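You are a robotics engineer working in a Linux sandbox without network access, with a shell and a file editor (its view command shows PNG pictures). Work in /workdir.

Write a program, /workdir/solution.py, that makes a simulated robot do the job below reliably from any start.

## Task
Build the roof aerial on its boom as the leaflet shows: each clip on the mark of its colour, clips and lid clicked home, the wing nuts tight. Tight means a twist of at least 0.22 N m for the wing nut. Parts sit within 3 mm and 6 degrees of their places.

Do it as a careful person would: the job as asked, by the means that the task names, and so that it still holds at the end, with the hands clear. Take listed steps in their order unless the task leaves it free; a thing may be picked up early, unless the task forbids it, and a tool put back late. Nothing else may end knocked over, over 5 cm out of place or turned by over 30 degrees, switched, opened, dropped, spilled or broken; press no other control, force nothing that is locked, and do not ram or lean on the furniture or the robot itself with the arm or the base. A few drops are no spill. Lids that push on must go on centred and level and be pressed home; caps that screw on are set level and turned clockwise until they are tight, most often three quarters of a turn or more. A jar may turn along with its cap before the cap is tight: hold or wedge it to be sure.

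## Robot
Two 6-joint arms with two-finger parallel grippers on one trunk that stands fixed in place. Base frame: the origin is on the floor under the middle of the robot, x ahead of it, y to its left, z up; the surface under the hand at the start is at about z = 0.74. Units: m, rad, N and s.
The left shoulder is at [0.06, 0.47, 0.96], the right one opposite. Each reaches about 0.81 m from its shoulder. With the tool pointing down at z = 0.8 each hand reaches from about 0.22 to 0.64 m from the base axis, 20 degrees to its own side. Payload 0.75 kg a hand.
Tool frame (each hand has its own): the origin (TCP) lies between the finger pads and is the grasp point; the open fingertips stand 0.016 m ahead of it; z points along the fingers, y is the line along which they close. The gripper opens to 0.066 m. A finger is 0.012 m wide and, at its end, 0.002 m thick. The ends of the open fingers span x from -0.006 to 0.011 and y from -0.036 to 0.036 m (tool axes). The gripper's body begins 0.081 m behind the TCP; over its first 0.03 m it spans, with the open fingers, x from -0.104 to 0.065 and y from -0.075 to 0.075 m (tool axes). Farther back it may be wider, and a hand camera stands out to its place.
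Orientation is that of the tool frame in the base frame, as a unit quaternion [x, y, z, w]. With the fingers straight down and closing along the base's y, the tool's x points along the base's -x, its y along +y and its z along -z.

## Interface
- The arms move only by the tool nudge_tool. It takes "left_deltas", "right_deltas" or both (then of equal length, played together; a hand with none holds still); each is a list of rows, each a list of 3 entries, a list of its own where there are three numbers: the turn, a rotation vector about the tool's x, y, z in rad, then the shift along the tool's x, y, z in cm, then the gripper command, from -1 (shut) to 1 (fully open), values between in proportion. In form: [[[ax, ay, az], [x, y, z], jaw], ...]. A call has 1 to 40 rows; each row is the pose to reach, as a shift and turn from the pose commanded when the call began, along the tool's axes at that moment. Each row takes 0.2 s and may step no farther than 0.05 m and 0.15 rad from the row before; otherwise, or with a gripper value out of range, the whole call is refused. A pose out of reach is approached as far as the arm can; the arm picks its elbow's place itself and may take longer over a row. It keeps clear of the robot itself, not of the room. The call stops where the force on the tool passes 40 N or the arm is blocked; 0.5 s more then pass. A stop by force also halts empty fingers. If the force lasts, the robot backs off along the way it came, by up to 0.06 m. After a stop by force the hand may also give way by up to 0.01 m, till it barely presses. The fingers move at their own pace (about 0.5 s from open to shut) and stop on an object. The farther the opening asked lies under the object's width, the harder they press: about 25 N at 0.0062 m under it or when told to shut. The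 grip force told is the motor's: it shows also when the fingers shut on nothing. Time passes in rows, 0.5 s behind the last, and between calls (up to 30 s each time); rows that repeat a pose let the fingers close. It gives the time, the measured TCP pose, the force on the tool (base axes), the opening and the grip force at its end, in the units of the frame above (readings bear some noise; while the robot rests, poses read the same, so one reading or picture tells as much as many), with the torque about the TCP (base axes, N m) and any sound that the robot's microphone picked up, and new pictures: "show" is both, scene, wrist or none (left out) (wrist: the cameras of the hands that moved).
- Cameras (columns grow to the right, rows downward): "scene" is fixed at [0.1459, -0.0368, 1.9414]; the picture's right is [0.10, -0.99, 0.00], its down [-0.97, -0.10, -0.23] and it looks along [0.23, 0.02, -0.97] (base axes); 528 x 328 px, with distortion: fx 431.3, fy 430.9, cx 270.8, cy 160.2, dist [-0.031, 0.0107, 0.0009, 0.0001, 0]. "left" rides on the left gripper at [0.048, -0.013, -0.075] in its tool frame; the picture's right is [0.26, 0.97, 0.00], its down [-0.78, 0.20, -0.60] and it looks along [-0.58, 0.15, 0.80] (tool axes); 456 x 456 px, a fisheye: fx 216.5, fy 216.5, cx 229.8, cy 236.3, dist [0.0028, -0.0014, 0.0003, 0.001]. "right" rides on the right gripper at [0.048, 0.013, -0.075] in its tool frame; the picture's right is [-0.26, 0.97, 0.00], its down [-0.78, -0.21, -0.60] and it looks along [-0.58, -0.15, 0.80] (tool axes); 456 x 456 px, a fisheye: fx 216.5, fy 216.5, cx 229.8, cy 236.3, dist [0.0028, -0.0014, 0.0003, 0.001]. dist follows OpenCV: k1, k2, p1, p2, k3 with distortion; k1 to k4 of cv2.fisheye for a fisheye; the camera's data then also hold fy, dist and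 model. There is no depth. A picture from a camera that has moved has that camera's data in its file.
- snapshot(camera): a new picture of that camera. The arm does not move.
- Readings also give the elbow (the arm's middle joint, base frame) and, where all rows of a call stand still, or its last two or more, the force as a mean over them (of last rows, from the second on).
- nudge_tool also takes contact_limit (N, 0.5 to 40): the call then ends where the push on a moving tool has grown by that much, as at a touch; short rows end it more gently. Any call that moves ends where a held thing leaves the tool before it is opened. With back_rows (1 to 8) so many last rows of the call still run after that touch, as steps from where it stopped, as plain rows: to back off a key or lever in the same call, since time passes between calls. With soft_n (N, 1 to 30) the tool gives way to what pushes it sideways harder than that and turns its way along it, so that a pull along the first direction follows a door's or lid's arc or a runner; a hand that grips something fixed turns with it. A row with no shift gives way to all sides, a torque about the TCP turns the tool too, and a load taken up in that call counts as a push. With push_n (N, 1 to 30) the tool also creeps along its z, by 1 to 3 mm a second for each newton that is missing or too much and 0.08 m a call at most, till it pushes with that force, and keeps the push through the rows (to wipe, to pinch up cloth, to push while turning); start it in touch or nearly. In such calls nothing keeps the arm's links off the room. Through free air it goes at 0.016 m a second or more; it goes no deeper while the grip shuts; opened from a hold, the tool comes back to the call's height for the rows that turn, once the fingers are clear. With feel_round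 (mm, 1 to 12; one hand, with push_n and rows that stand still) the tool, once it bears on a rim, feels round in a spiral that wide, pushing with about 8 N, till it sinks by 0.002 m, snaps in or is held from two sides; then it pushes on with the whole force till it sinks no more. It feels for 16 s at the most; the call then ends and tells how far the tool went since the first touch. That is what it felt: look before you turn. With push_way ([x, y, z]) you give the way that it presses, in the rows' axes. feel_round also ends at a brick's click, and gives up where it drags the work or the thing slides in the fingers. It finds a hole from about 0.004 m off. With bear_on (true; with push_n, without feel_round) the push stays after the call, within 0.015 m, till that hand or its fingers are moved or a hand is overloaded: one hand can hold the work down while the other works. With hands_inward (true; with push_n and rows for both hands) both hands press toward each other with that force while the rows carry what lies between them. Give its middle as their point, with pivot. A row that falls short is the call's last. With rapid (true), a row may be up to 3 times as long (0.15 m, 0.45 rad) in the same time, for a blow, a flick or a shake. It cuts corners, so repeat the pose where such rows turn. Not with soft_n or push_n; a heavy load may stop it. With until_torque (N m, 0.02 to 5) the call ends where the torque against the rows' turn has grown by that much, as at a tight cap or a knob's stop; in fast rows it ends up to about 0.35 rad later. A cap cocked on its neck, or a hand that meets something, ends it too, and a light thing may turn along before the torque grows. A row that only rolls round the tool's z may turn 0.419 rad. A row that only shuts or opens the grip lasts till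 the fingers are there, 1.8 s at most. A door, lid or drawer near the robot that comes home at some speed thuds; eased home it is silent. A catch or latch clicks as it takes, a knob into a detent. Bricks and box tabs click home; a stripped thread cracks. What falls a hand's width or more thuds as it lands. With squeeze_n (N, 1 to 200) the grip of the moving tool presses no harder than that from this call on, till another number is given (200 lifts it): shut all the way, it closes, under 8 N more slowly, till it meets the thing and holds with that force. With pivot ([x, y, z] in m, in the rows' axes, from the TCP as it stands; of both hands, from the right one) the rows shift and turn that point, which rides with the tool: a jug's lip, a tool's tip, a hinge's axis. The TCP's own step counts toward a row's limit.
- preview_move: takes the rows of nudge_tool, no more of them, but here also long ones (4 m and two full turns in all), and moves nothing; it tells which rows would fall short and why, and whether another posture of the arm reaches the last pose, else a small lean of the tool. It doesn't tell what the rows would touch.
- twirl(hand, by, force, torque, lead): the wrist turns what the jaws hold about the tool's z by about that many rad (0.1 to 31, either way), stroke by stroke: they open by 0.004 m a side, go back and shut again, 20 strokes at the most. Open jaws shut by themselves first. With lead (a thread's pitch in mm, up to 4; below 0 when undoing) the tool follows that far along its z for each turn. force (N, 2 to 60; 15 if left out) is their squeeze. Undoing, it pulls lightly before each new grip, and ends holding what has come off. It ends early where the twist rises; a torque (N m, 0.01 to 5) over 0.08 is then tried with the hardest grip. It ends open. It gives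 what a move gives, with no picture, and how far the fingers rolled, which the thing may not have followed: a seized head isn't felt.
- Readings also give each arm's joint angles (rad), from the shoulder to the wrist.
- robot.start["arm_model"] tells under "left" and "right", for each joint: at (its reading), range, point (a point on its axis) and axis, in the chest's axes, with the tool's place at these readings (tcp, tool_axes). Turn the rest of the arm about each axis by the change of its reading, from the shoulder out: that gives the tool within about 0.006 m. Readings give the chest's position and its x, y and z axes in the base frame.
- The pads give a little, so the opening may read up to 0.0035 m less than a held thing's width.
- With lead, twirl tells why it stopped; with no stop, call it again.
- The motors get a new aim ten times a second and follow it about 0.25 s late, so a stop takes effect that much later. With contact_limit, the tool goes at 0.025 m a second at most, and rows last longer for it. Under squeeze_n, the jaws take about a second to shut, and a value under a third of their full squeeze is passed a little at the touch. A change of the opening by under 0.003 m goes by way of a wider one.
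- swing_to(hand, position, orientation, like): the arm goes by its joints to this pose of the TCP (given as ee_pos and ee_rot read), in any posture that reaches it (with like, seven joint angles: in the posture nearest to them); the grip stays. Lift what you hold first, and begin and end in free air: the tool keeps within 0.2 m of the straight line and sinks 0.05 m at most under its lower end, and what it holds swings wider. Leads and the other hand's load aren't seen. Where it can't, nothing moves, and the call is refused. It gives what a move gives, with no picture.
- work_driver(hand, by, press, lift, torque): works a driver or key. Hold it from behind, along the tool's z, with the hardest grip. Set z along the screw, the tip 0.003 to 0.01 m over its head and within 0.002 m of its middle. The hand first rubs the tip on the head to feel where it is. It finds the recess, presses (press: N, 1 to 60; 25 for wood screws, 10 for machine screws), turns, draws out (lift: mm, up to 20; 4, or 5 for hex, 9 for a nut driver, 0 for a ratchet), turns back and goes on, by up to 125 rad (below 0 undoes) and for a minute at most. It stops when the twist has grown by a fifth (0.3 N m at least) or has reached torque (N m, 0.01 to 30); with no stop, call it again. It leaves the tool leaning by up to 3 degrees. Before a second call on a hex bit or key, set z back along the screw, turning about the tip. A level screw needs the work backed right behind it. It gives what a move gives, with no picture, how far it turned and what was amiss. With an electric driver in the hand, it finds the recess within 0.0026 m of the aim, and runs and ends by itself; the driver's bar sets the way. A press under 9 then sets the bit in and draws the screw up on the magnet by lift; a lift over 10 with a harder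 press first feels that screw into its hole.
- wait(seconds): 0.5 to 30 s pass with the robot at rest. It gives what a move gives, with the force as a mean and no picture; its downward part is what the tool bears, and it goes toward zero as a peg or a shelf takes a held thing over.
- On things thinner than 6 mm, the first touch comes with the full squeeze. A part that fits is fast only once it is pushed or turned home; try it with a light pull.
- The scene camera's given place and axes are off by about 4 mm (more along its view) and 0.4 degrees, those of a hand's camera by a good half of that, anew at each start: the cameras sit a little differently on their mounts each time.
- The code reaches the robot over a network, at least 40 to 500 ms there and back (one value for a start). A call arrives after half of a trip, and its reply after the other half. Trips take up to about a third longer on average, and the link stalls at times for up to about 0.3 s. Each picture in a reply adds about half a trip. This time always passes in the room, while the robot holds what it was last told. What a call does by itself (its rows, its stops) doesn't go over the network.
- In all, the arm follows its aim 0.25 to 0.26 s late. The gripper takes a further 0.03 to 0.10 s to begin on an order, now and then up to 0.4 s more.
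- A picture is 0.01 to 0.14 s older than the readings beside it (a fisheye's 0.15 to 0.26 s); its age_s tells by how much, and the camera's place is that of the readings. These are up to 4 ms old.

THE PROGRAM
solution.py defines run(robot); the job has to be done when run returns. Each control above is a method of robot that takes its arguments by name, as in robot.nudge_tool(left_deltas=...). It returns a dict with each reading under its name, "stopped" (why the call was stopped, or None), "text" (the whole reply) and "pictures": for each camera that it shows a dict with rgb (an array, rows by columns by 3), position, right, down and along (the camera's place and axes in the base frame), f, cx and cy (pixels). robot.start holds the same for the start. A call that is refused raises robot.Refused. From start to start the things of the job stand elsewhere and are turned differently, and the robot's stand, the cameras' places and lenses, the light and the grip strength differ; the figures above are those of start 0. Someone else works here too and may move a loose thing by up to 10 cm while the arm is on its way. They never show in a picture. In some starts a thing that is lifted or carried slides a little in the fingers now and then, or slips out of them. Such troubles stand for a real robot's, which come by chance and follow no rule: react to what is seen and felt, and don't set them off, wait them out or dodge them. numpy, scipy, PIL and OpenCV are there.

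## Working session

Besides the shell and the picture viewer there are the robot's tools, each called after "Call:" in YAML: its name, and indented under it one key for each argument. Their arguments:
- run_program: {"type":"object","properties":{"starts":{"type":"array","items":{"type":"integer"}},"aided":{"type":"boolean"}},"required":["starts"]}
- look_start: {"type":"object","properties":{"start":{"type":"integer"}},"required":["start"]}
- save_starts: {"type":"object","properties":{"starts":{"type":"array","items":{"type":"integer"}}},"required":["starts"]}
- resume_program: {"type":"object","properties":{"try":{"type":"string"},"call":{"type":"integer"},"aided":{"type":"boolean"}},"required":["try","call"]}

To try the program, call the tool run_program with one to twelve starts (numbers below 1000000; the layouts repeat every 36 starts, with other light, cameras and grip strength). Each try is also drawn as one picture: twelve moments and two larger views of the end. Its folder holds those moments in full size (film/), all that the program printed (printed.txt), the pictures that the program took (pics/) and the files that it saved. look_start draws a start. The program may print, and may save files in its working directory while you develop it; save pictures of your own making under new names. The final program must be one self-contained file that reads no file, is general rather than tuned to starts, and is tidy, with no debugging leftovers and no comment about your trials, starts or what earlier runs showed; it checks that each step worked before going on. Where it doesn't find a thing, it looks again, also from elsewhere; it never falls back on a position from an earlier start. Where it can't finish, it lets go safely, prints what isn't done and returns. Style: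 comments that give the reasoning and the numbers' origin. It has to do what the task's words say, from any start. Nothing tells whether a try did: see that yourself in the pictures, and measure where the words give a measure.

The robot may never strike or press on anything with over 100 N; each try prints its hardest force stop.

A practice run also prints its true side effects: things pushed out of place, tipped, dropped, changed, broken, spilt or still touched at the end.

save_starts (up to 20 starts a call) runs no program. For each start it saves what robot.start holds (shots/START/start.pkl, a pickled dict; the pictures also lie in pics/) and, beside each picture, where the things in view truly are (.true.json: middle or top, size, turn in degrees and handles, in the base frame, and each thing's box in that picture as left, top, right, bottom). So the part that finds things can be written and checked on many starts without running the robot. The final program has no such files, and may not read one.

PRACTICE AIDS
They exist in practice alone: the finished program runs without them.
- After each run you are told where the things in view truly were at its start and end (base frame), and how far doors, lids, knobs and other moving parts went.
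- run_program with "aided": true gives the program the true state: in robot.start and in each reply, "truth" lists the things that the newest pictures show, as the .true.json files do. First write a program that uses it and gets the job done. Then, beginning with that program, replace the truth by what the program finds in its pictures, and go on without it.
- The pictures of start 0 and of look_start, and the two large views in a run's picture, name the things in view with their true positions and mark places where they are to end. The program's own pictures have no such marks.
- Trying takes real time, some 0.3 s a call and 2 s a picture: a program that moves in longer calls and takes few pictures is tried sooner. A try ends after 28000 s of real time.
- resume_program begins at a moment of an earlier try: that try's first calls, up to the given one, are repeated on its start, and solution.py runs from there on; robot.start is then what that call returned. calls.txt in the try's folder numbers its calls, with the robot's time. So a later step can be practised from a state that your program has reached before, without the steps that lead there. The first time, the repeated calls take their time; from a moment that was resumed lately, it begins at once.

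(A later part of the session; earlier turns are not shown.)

```bash
cd /workdir && ls dev runs tmp | head -120 && wc -l dev/*.py
```

```text
dev:
ba1.py
ba2.py
cam.py
col.py
col2.py
e1.py
e2.py
e3.py
e4.py
fing.py
geo.py
lay.py
lib0.py
ov.py
reg.py
reg2.py

runs:
002_start1
004_start0
005_start0
005_start36
006_start0
007_start0

tmp:
V.pkl
V2.pkl
a.png
b.png
l0.png
l1.png
l2.png
m0.png
m1.png
m2.png
   41 dev/ba1.py
   52 dev/ba2.py
   49 dev/cam.py
   29 dev/col.py
    9 dev/col2.py
   25 dev/e1.py
   40 dev/e2.py
   42 dev/e3.py
   49 dev/e4.py
   40 dev/fing.py
  159 dev/geo.py
   17 dev/lay.py
   90 dev/lib0.py
   13 dev/ov.py
   30 dev/reg.py
   25 dev/reg2.py
  710 total
```

```bash
cd /workdir && cat dev/lib0.py dev/cam.py dev/geo.py
```

```text
import numpy as np, cv2, pickle, time
from scipy.spatial.transform import Rotation as Rot

DOWN = np.array([[-1., 0, 0], [0, 1, 0], [0, 0, -1]])
CAMPOS = {'left': np.array([0.048, -0.013, -0.075]), 'right': np.array([0.048, 0.013, -0.075])}

def rz(a): return Rot.from_rotvec([0, 0, a]).as_matrix()
def ry(a): return Rot.from_rotvec([0, a, 0]).as_matrix()
def rx(a): return Rot.from_rotvec([a, 0, 0]).as_matrix()

class Rig:
    def __init__(s, robot):
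        s.r = robot; s.last = robot.start; s.jaw = {'left': 1., 'right': 1.}; s.log = []
        s.rec('start', robot.start)
    def rec(s, tag, o, kw=None):
        s.log.append((tag, kw, dict(o)))
        if 'left_ee_pos' in o: s.last = o
        return o
    def save(s):
        pickle.dump(s.log, open('log.pkl', 'wb'))
    def pose(s, h):
        return np.array(s.last[h + '_ee_pos']), Rot.from_quat(s.last[h + '_ee_rot']).as_matrix()
    def call(s, name, tag='', **kw):
        return s.rec(tag or name, getattr(s.r, name)(**kw), kw)
    def rows(s, h, p, R, jaw=None, step=0.04, astep=0.13, hold=0):
        p0, R0 = s.pose(h)
        if jaw is not None: s.jaw[h] = jaw
        d = R0.T @ (np.array(p) - p0); w = Rot.from_matrix(R0.T @ R).as_rotvec()
        n = int(max(1, np.ceil(np.linalg.norm(d) / step), np.ceil(np.linalg.norm(w) / astep)))
        n = min(n, 40 - hold)
        rows = [[(w * i / n).tolist(), (d * 100 * i / n).tolist(), s.jaw[h]] for i in range(1, n + 1)]
        return rows + [rows[-1]] * hold
    def goto(s, h, p, R=None, jaw=None, step=0.04, astep=0.13, hold=0, tag='goto', **kw):
        if R is None: R = s.pose(h)[1]
        o = s.call('nudge_tool', tag, **{h + '_deltas': s.rows(h, p, R, jaw, step, astep, hold)}, **kw)
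        p1, R1 = s.pose(h)
        print(tag, h, 't', o['clock'], 'err mm', np.round((p1 - p) * 1000, 1), 'deg', np.round(np.degrees(Rot.from_matrix(R1 @ R.T).as_rotvec()), 1), 'F', o[h + '_contact_force'], 'w', o[h + '_grip_width'], o['stopped'])
        return o
    def snap(s, cam, tag='snap'):
        return s.call('snapshot', tag, camera=cam)

SIDE = {'left': -1, 'right': 1}
L1, L2, L3, A0 = 0.30594, 0.30, 0.1997, 0.1974
def shoulder(h): return np.array([0.06, -0.47 * SIDE[h], 0.96])
def fk(h, q):
    s = SIDE[h]; B = rz(s * q[0])
    R = B @ ry(q[1] + q[2]) @ rz(s * q[3]) @ ry(q[4]) @ rz(s * q[5])
    return shoulder(h) + B @ (L1 * ry(q[1] + A0)[:, 2] + L2 * ry(q[1] + q[2])[:, 2]) + L3 * R[:, 2], R
def ik(h, p, R):
    s = SIDE[h]; w = np.array(p) - L3 * R[:, 2] - shoulder(h)
    psi = np.arctan2(w[1], w[0]); r = np.hypot(w[0], w[1]); d = np.linalg.norm(w)
    c = (d * d - L1 * L1 - L2 * L2) / (2 * L1 * L2)
    if abs(c) > 1: return None
    b = np.arccos(c)
    a = np.arctan2(r, w[2]) - np.arctan2(L2 * np.sin(b), L1 + L2 * np.cos(b))
    q2 = a - A0; q3 = b + A0
    W = (rz(psi) @ ry(q2 + q3)).T @ R
    q5 = np.arccos(np.clip(W[2, 2], -1, 1)); q4 = np.arctan2(W[1, 2], W[0, 2]); q6 = np.arctan2(W[2, 1], -W[2, 0])
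    return np.array([s * psi, q2, q3, s * q4, q5, s * q6])
def joints(o, h): return np.array(o[h + '_joint angles'])[[0, 1, 3, 4, 5, 6]]

class Rig2(Rig):
    def __init__(s, robot):
        super().__init__(robot)
        s.cmd = {h: list(s.pose(h)) for h in SIDE}
    def go(s, T, tag='go', hold=0, step=.04, astep=.13, **kw):
        """joint-space interpolated move of one or both hands"""
        N = 1; Q = {}
        for h, (p, R) in T.items():
            q0 = ik(h, *s.cmd[h]); q1 = ik(h, p, R); Q[h] = q0, q1
            P = [fk(h, q0 + (q1 - q0) * t) for t in np.linspace(0, 1, 21)]
            dl = max(np.linalg.norm(a[0] - b[0]) for a, b in zip(P, P[1:])) * 20
            da = max(Rot.from_matrix(a[1].T @ b[1]).magnitude() for a, b in zip(P, P[1:])) * 20
            N = int(max(N, np.ceil(dl / step), np.ceil(da / astep)))
        ts = [i / N for i in range(1, N + 1)] + [1.] * hold
        while ts:
            part, ts = (ts[:20], ts[20:]) if len(ts) > 23 else (ts, [])
            k = {}
            for h, (q0, q1) in Q.items():
                p0, R0 = s.cmd[h]; rows = []
                for t in part:
                    p, R = fk(h, q0 + (q1 - q0) * t)
                    rows.append([Rot.from_matrix(R0.T @ R).as_rotvec().tolist(), (R0.T @ (p - p0) * 100).tolist(), s.jaw[h]])
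                s.cmd[h] = [p, R]; k[h + '_deltas'] = rows
            o = s.call('nudge_tool', tag, **k, **({} if ts else kw))
            if o['stopped']: print(tag, o['stopped'])
        return o
def ok(h, p, R):
    q = ik(h, p, R)
    return q is not None and q[2] > 0.5 and q[1] < 1.17 and abs(q[5]) < 2.9 and 0.2 < q[4] < 2.15 and abs(q[3]) < 1.5
import numpy as np, cv2, pickle, json, glob
from scipy.spatial.transform import Rotation as Rot
def camR(p): return np.array([p['right'],p['down'],p['along']]).T
def rays(p,uv):
    uv=np.asarray(uv,float).reshape(-1,2)
    K=np.array([[p['f'],0,p['cx']],[0,p['fy'],p['cy']],[0,0,1]])
    if p['model']=='fisheye':
        m=(uv-[p['cx'],p['cy']])/[p['f'],p['fy']]; r=np.linalg.norm(m,axis=1); t=r.copy(); k=p['dist']
        for _ in range(6): t=r/(1+k[0]*t**2+k[1]*t**4+k[2]*t**6+k[3]*t**8)
        d=np.c_[m*(np.sin(t)/np.maximum(r,1e-9))[:,None],np.cos(t)]
    else:
        m=cv2.undistortPoints(uv[:,None],K,np.array(p['dist'],float))[:,0]; d=np.c_[m,np.ones(len(m))]
    return d
def onplane(p,uv,z):
    d=rays(p,uv)@camR(p).T; o=np.array(p['position'])
    return o+d*((z-o[2])/d[:,2])[:,None]
def projc(p,X):
    if p['model']=='fisheye':
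        r=np.linalg.norm(X[:,:2],axis=1); t=np.arctan2(r,X[:,2]); k=p['dist']
        td=t*(1+k[0]*t**2+k[1]*t**4+k[2]*t**6+k[3]*t**8)
        return X[:,:2]*(td/np.maximum(r,1e-12))[:,None]*[p['f'],p['fy']]+[p['cx'],p['cy']]
    K=np.array([[p['f'],0,p['cx']],[0,p['fy'],p['cy']],[0,0,1]])
    return cv2.projectPoints(X[:,None].astype(float),np.zeros(3),np.zeros(3),K,np.array(p['dist'],float))[0][:,0]
def proj(p,X):
    return projc(p,(np.asarray(X,float).reshape(-1,3)-p['position'])@camR(p))
def things(s):
    names={}
    for c in ['scene','left','right']:
        for x in json.load(open(f'/workdir/shots/{s}/pics/000_{c}.true.json'))['things']:
            names[(x['name'],tuple(x['centre']))]=x
    return list(names.values())
def crop(p,c,half,n=300,gamma=0.7):
    """virtual pinhole view centred on world point c, world z up"""
    o=np.array(p['position']); z=np.array(c)-o; D=np.linalg.norm(z); z/=D
    x=np.cross(z,[0,0,1.]); x/=np.linalg.norm(x); y=np.cross(z,x)
    u=np.linspace(-half,half,n); U,V=np.meshgrid(u,u)
    X=np.array(c)+U[...,None]*x+V[...,None]*y
    uv=proj(p,X.reshape(-1,3)).reshape(n,n,2).astype(np.float32)
    im=cv2.remap(p['rgb'],uv[...,0],uv[...,1],cv2.INTER_CUBIC)
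    return (255*(im/255.)**gamma).astype(np.uint8)[...,::-1].copy()
def sheet(ims,cols,name):
    ims=list(ims)
    while len(ims)%cols: ims.append(np.zeros_like(ims[0]))
    cv2.imwrite('/workdir/tmp/'+name,np.vstack([np.hstack(ims[i:i+cols]) for i in range(0,len(ims),cols)]))
def ortho(p,z,x0,x1,y0,y1,k=3000,gamma=0.7):
    xs=np.arange(x1,x0,-1/k); ys=np.arange(y1,y0,-1/k); Y,X=np.meshgrid(ys,xs)
    uv=proj(p,np.c_[X.ravel(),Y.ravel(),np.full(X.size,z)]).reshape(*X.shape,2).astype(np.float32)
    im=cv2.remap(p['rgb'],uv[...,0],uv[...,1],cv2.INTER_CUBIC)
    return (255*(im/255.)**gamma).astype(np.uint8)[...,::-1].copy()
import numpy as np, cv2
from scipy.spatial.transform import Rotation as Rot
from cam import projc, rays, camR
from lib0 import rz, rx, ry
MM=1e-3
def loft(a,b,paint):
    return (np.array(a,float)*MM,np.array(b,float)*MM,paint)
def prism(outline,axis,lo,hi,paint):
    o=np.array(outline,float)
    return loft(np.insert(o,axis,lo,1),np.insert(o,axis,hi,1),paint)
def box(x0,x1,y0,y1,z0,z1,paint):
    return prism([(x0,y0),(x1,y0),(x1,y1),(x0,y1)],2,z0,z1,paint)
def rod(a,b,r,paint,n=20):
    a=np.array(a,float);b=np.array(b,float);d=(b-a)/np.linalg.norm(b-a)
    u=np.cross(d,[0,0,1.]) if abs(d[2])<.9 else np.array([1.,0,0]); u/=np.linalg.norm(u); v=np.cross(d,u)
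    t=np.arange(n)*2*np.pi/n; ring=r*1.008*(np.outer(np.cos(t),u)+np.outer(np.sin(t),v))
    return loft(a+ring,b+ring,paint)
def disc(x,y,z,r,paint): return rod((x,y,z-.1),(x,y,z+.02),r,paint)
class Model:
    def __init__(s,solids):
        s.solids=solids; N=[];D=[];A=[];B=[];F=[];s.first=[];s.paint=[];ES=[]
        k=0
        for si,(a,b,paint) in enumerate(solids):
            n=len(a); a2=np.roll(a,-1,0); b2=np.roll(b,-1,0); c=(a.mean(0)+b.mean(0))/2
            nn=np.vstack([np.cross(a2-b,b2-a),np.cross(a[1]-a[0],a[2]-a[0]),np.cross(b[1]-b[0],b[2]-b[0])])
            on=np.vstack([(a+b+a2+b2)/4,a[0],b[0]])
            nn/=np.linalg.norm(nn,axis=1)[:,None]; nn*=np.sign(((on-c)*nn).sum(1))[:,None]
            i=np.arange(n)
            N.append(nn);D.append((nn*on).sum(1));A+=[a,a,b];B+=[b,a2,b2]
            F+=[k+np.c_[i,(i-1)%n],k+np.c_[i,np.full(n,n)],k+np.c_[i,np.full(n,n+1)]]
            ES+=[si]*(3*n)
            s.first.append(k); s.paint.append(paint); k+=n+2
        s.N=np.vstack(N);s.D=np.concatenate(D);s.A=np.vstack(A);s.B=np.vstack(B);s.F=np.vstack(F);s.first=np.array(s.first);s.paint=np.array(s.paint);s.ES=np.array(ES)
        s.owner=np.repeat(np.arange(len(solids)),np.diff(np.r_[s.first,k]))
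        s.lo=s.A.min(0);s.hi=s.A.max(0)
    def cast(s,o,d):
        T=np.full(len(d),np.inf);S=np.zeros(len(d),int);Nn=np.zeros((len(d),3))
        with np.errstate(all='ignore'):
            t1=(s.lo-o)/d;t2=(s.hi-o)/d
            m=np.flatnonzero(np.maximum(np.minimum(t1,t2).max(1),0)<np.maximum(t1,t2).min(1))
            if not len(m): return T,S,Nn
            den=d[m]@s.N.T; t=(s.D-s.N@o)/den
        tin=np.where(den<0,t,-np.inf); a=np.maximum.reduceat(tin,s.first,1); b=np.minimum.reduceat(np.where(den>=0,t,np.inf),s.first,1)
        a=np.where((a<b)&(a>0),a,np.inf); k=a.argmin(1)
        T[m]=a.min(1);S[m]=k;Nn[m]=s.N[np.where(s.owner==k[:,None],tin,-np.inf).argmax(1)]
        return T,S,Nn
P0=dict(dx=14,dz=12.5,dleg=9.2,dr=4,drz=20,dy=8,dtop=27,
  bw=9,m0=65,m1=5,m2=-40,m3=-85,m4=-130,m5=-175,m6=-220,m7=-265,ml=6,mi=3,md=8,hr=2.2,s0=265,s1=181,s2=125,sr=3,st=75,st2=66,be=280,
  px=25,py=20,pz=12.5,ptop=36,pw=3,pf=24,gx=15,gy=10,pr=3,pry=13,prz=19,pl=105,
  lx=25,ly=20,lz0=6,lz1=15,lkr=5,lkz=25,
  sy=55,sx=16,sz=16,sv1=22,sv0=8,svz=7,sh=42,shr=3.5,
  ty=55,tx=13,tt=2.5,tv1=21,tv0=9,tz=15,th=42,thr=3.5,
  fx=150,fy=13,fz0=18,fz1=21,fhr=3.5,
  nr=7.5,nz=11,nhr=3,nt=2,n0y=5,n0z=3,n1y=14,n1z=9,n2y=17,n2z=17,n3y=14.5,n3z=22,n4y=10,n4z=21,n5y=5,n5z=11)
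COLS=['red','orange','yellow','green','blue','purple','white']
def director(p,i):
    c=COLS[i];L=92-4*i
    return [box(-p['dx'],p['dx'],-p['dy'],p['dy'],p['dz'],p['dtop'],c),rod((-L,0,p['drz']),(L,0,p['drz']),p['dr'],'rod')]+\
      [box(s*p['dleg'],s*p['dx'],-p['dy'],p['dy'],0,p['dz'],c) for s in(1,-1)]
def boom(p):
    w=p['bw'];S=[box(-w,w,-p['be'],p['be'],30,48,'alu')]
    for i,c in enumerate(['black']+COLS):
        y=p['m%d'%i]
        S+=[box(s*p['mi'],s*(w+.1),y-p['ml'],y+p['ml'],48-p['md'],48.1,c) for s in(1,-1)]+[disc(0,y,48,p['hr'],'hole')]
    for i in range(3): S.append(rod((0,p['s%d'%i],47),(0,p['s%d'%i],p['st' if i<2 else 'st2']),p['sr'],'rod'))
    for s in(1,-1): S+=[box(-9,9,s*p['be'],s*282,30,48,'black'),box(-18,18,s*282.5,s*292,10,42,'wood')]
    S.append(box(-22,22,-292,292,0,10,'wood'))
    for y,l in((272,10),(95,7),(-152.5,7)): S.append(box(-18,18,y-l,y+l,10,42,'wood'))
    S.append(box(-18,18,-282,-276,10,42,'wood'))
    return S
def dipole(p):
    x,y,w=p['px'],p['py'],p['pw']
    S=[box(-x,x,-y,y,p['pz'],p['pf']-1,'black'),box(-p['gx'],p['gx'],-p['gy'],p['gy'],p['pf']-2,p['pf'],'board')]
    for s in(1,-1):
        S+=[box(s*(x-w),s*x,-y,y,p['pf']-1,p['ptop'],'black'),box(-x,x,s*(y-w),s*y,p['pf']-1,p['ptop'],'black'),box(s*9.2,s*14,-15,15,0,p['pz'],'black'),
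            rod((-p['pl'],s*p['pry'],p['prz']),(p['pl'],s*p['pry'],p['prz']),p['pr'],'rod')]
        a=np.linspace(-np.pi/2,np.pi/2,6);Q=np.c_[s*(p['pl']+p['pry']*np.cos(a)),p['pry']*np.sin(a),np.full(6,p['prz'])]
        S+=[rod(u,v,p['pr'],'rod') for u,v in zip(Q,Q[1:])]
    return S
def lid(p):
    return [box(-p['lx'],p['lx'],-p['ly'],p['ly'],p['lz0'],p['lz1'],'grey'),box(-21.7,21.7,-16.7,16.7,0,p['lz0'],'grey'),rod((0,0,10),(0,0,p['lkz']),p['lkr'],'rod')]
def saddle(p):
    S=[box(-p['sx'],p['sx'],-p['sv0'],p['sv0'],0,p['svz'],'black')]
    for s in(1,-1):
        S+=[prism([(s*p['sv0'],0),(s*p['sy'],0),(s*p['sy'],p['sz']),(s*p['sv1'],p['sz']),(s*p['sv0'],p['svz'])],0,-p['sx'],p['sx'],'black'),disc(0,s*p['sh'],p['sz'],p['shr'],'hole')]
    return S
def strap(p):
    t=p['tt'];z=p['tz'];x=p['tx'];S=[box(-x,x,-p['tv0'],p['tv0'],z-t,z,'brass')]
    for s in(1,-1):
        S+=[box(-x,x,s*(p['tv1']-1),s*p['ty'],0,t,'brass'),prism([(s*p['tv0'],z),(s*p['tv1'],t),(s*(p['tv1']-1),0),(s*(p['tv0']-1),z-t)],0,-x,x,'brass'),disc(0,s*p['th'],t,p['thr'],'hole')]
    return S
def reflector(p):
    return [box(-p['fx'],p['fx'],-p['fy'],p['fy'],p['fz0'],p['fz1'],'alu'),disc(0,0,p['fz1'],p['fhr'],'hole'),box(-14,14,-13,13,12.5,p['fz0'],'black')]+[box(s*9.2,s*14,-13,13,0,12.5,'black') for s in(1,-1)]
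def nut(p):
    return [rod((0,0,0),(0,0,p['nz']),p['nr'],'steel'),disc(0,0,p['nz'],p['nhr'],'hole')]+[prism([(s*p['n%dy'%i],p['n%dz'%i]) for i in range(6)],0,-p['nt'],p['nt'],'steel') for s in(1,-1)]
def build(name,p):
    if name.endswith('director'): return Model(director(p,COLS.index(name.split()[0])))
    return Model({'aerial boom':boom,'folded dipole':dipole,'dipole lid':lid,'mast saddle':saddle,'mast strap':strap,'flat reflector':reflector,'wing nut':nut}[name](p))
def fingers(w,g=1.0):
    S=[]
    for s in(1,-1):
        y=w*500
        r=lambda x0,x1,y0,y1,z:[(x0-g,s*(y+y0-g),z),(x1+g,s*(y+y0-g),z),(x1+g,s*(y+y1+g),z),(x0-g,s*(y+y1+g),z)]
        S+=[loft(r(-4,8,0,2,16+g),r(-21,25,4.5,24,-58),'finger'),loft(r(-21,31,5,33,-58),r(-21,20,6,33,-81),'finger'),loft(r(12,25,5,30,-47),r(8,32,5,32,-58),'finger')]
    S.append(box(-104,20,-75,75,-111,-75.5,'finger'))
    return Model(S)
def T(R,p):
    M=np.eye(4);M[:3,:3]=R;M[:3,3]=p;return M
def inv(M): return T(M[:3,:3].T,-M[:3,:3].T@M[:3,3])
def ap(M,X): return X@M[:3,:3].T+M[:3,3]
def dT(v): return T(Rot.from_rotvec(v[3:]).as_matrix(),v[:3])
def castall(bodies,d):
    Tm=np.full(len(d),np.inf);B=np.full(len(d),-1);Pn=np.full(len(d),'none',dtype='U8');Nn=np.zeros((len(d),3))
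    for i,(m,M) in enumerate(bodies):
        t,s,n=m.cast(-M[:3,:3].T@M[:3,3],d@M[:3,:3]);k=t<Tm
        Tm[k]=t[k];B[k]=i;Pn[k]=m.paint[s[k]];Nn[k]=n[k]@M[:3,:3].T
    return Tm,B,Pn,Nn
def samples(pic,bodies,which,step=3.,off=1.):
    """bodies: (model, cam<-body). returns visible edge samples"""
    out=[]
    for bi in which:
        m,M=bodies[bi];o=-M[:3,:3].T@M[:3,3];front=(m.N@o>m.D)[m.F]
        sharp=(m.N[m.F[:,0]]*m.N[m.F[:,1]]).sum(1)<.9
        ln=np.linalg.norm(m.B-m.A,axis=1)
        e=np.flatnonzero(((front.sum(1)==1)|(front.all(1)&sharp))&(ln>3e-4))
        n=np.ceil(ln[e]/1e-3).astype(int);E=np.repeat(e,n);t=(np.arange(len(E))-np.repeat(np.cumsum(n)-n,n)+.5)/np.repeat(n,n)
        X=ap(M,m.A[E]+(m.B-m.A)[E]*t[:,None]);dX=((m.B-m.A)[E]/np.repeat(n,n)[:,None])@M[:3,:3].T
        u=projc(pic,X);du=projc(pic,X+dX)-u;l=np.linalg.norm(du,axis=1)
        k=(np.diff(np.floor(np.r_[0,np.cumsum(l)]/step))>0)&(np.linalg.norm(u-[pic['cx'],pic['cy']],axis=1)<232)&(u>5).all(1)&(u<450).all(1)
        out.append((np.full(k.sum(),bi),E[k],t[k],X[k],u[k],(du/l[:,None])[k][:,::-1]*[1,-1]))
    b,E,t,X,u,n=[np.concatenate(a) for a in zip(*out)]
    d=np.linalg.norm(X,axis=1);N=len(d)
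    Tm,B,Pn,Nn=castall(bodies,np.vstack([X/d[:,None],rays(pic,u-off*n),rays(pic,u+off*n)]))
    vis=Tm[:N]>d-4e-4
    t1,t2,p1,p2=Tm[N:2*N],Tm[2*N:],Pn[N:2*N],Pn[2*N:]
    with np.errstate(all='ignore'):
        k=vis&((p1!=p2)|((Nn[N:2*N]*Nn[2*N:]).sum(1)<.9)&(p1!='none'))&(np.minimum(t1,t2)>d-.006)&(p1!='finger')&(p2!='finger')
    return dict(b=b[k],E=E[k],t=t[k],X=X[k],u=u[k],n=n[k],p1=p1[k],p2=p2[k],n1=Nn[N:2*N][k],n2=Nn[2*N:][k])
def profile(img,u,n,s):
    q=(u[:,None]+n[:,None]*s[None,:,None]).astype(np.float32)
    return cv2.remap(img,q[...,0],q[...,1],cv2.INTER_CUBIC,borderMode=cv2.BORDER_REPLICATE)
def overlay(pic,pts,k=2,roi=None,col=(0,255,0),gamma=.7,im=None):
    if im is None: im=cv2.resize((255*(pic['rgb'][...,::-1]/255.)**gamma).astype(np.uint8),None,fx=k,fy=k,interpolation=cv2.INTER_CUBIC)
    for x,y in pts:
        cv2.circle(im,(int(((x+.5)*k-.5)*8),int(((y+.5)*k-.5)*8)),4,col,-1,cv2.LINE_AA,3)
    if roi: im=im[roi[1]*k:roi[3]*k,roi[0]*k:roi[2]*k]
    return im
def thingT(t): return T(rz(np.radians(t['yaw']+90)),[t['centre'][0],t['centre'][1],0.74])

def measure(img,u,n,R,sig):
    s=np.arange(-R-1.,R+1.01,.5);P=profile(img,u,n,s)
    t=n[:,::-1]*[1,-1];P=(P+profile(img,u+t,n,s)+profile(img,u-t,n,s))/3
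    G=np.linalg.norm(P[:,2:]-P[:,:-2],axis=2);s=s[1:-1]
    pk=(G[:,1:-1]>=G[:,2:])&(G[:,1:-1]>=G[:,:-2])
    sc=pk*np.minimum(G[:,1:-1],30)*np.exp(-.5*(s[1:-1]/sig)**2);k=sc.argmax(1)+1;i=np.arange(len(u))
    a,b,c=G[i,k-1],G[i,k],G[i,k+1]
    return s[k]+.25*np.clip((a-c)/np.minimum(a-2*b+c,-1e-6),-1,1),np.where(sc.max(1)>0,b,0)
def dproj(pic,X,n):
    u=projc(pic,X);return np.stack([((projc(pic,X+e*1e-6)-u)*n).sum(1)*1e6 for e in np.eye(3)],1)
```

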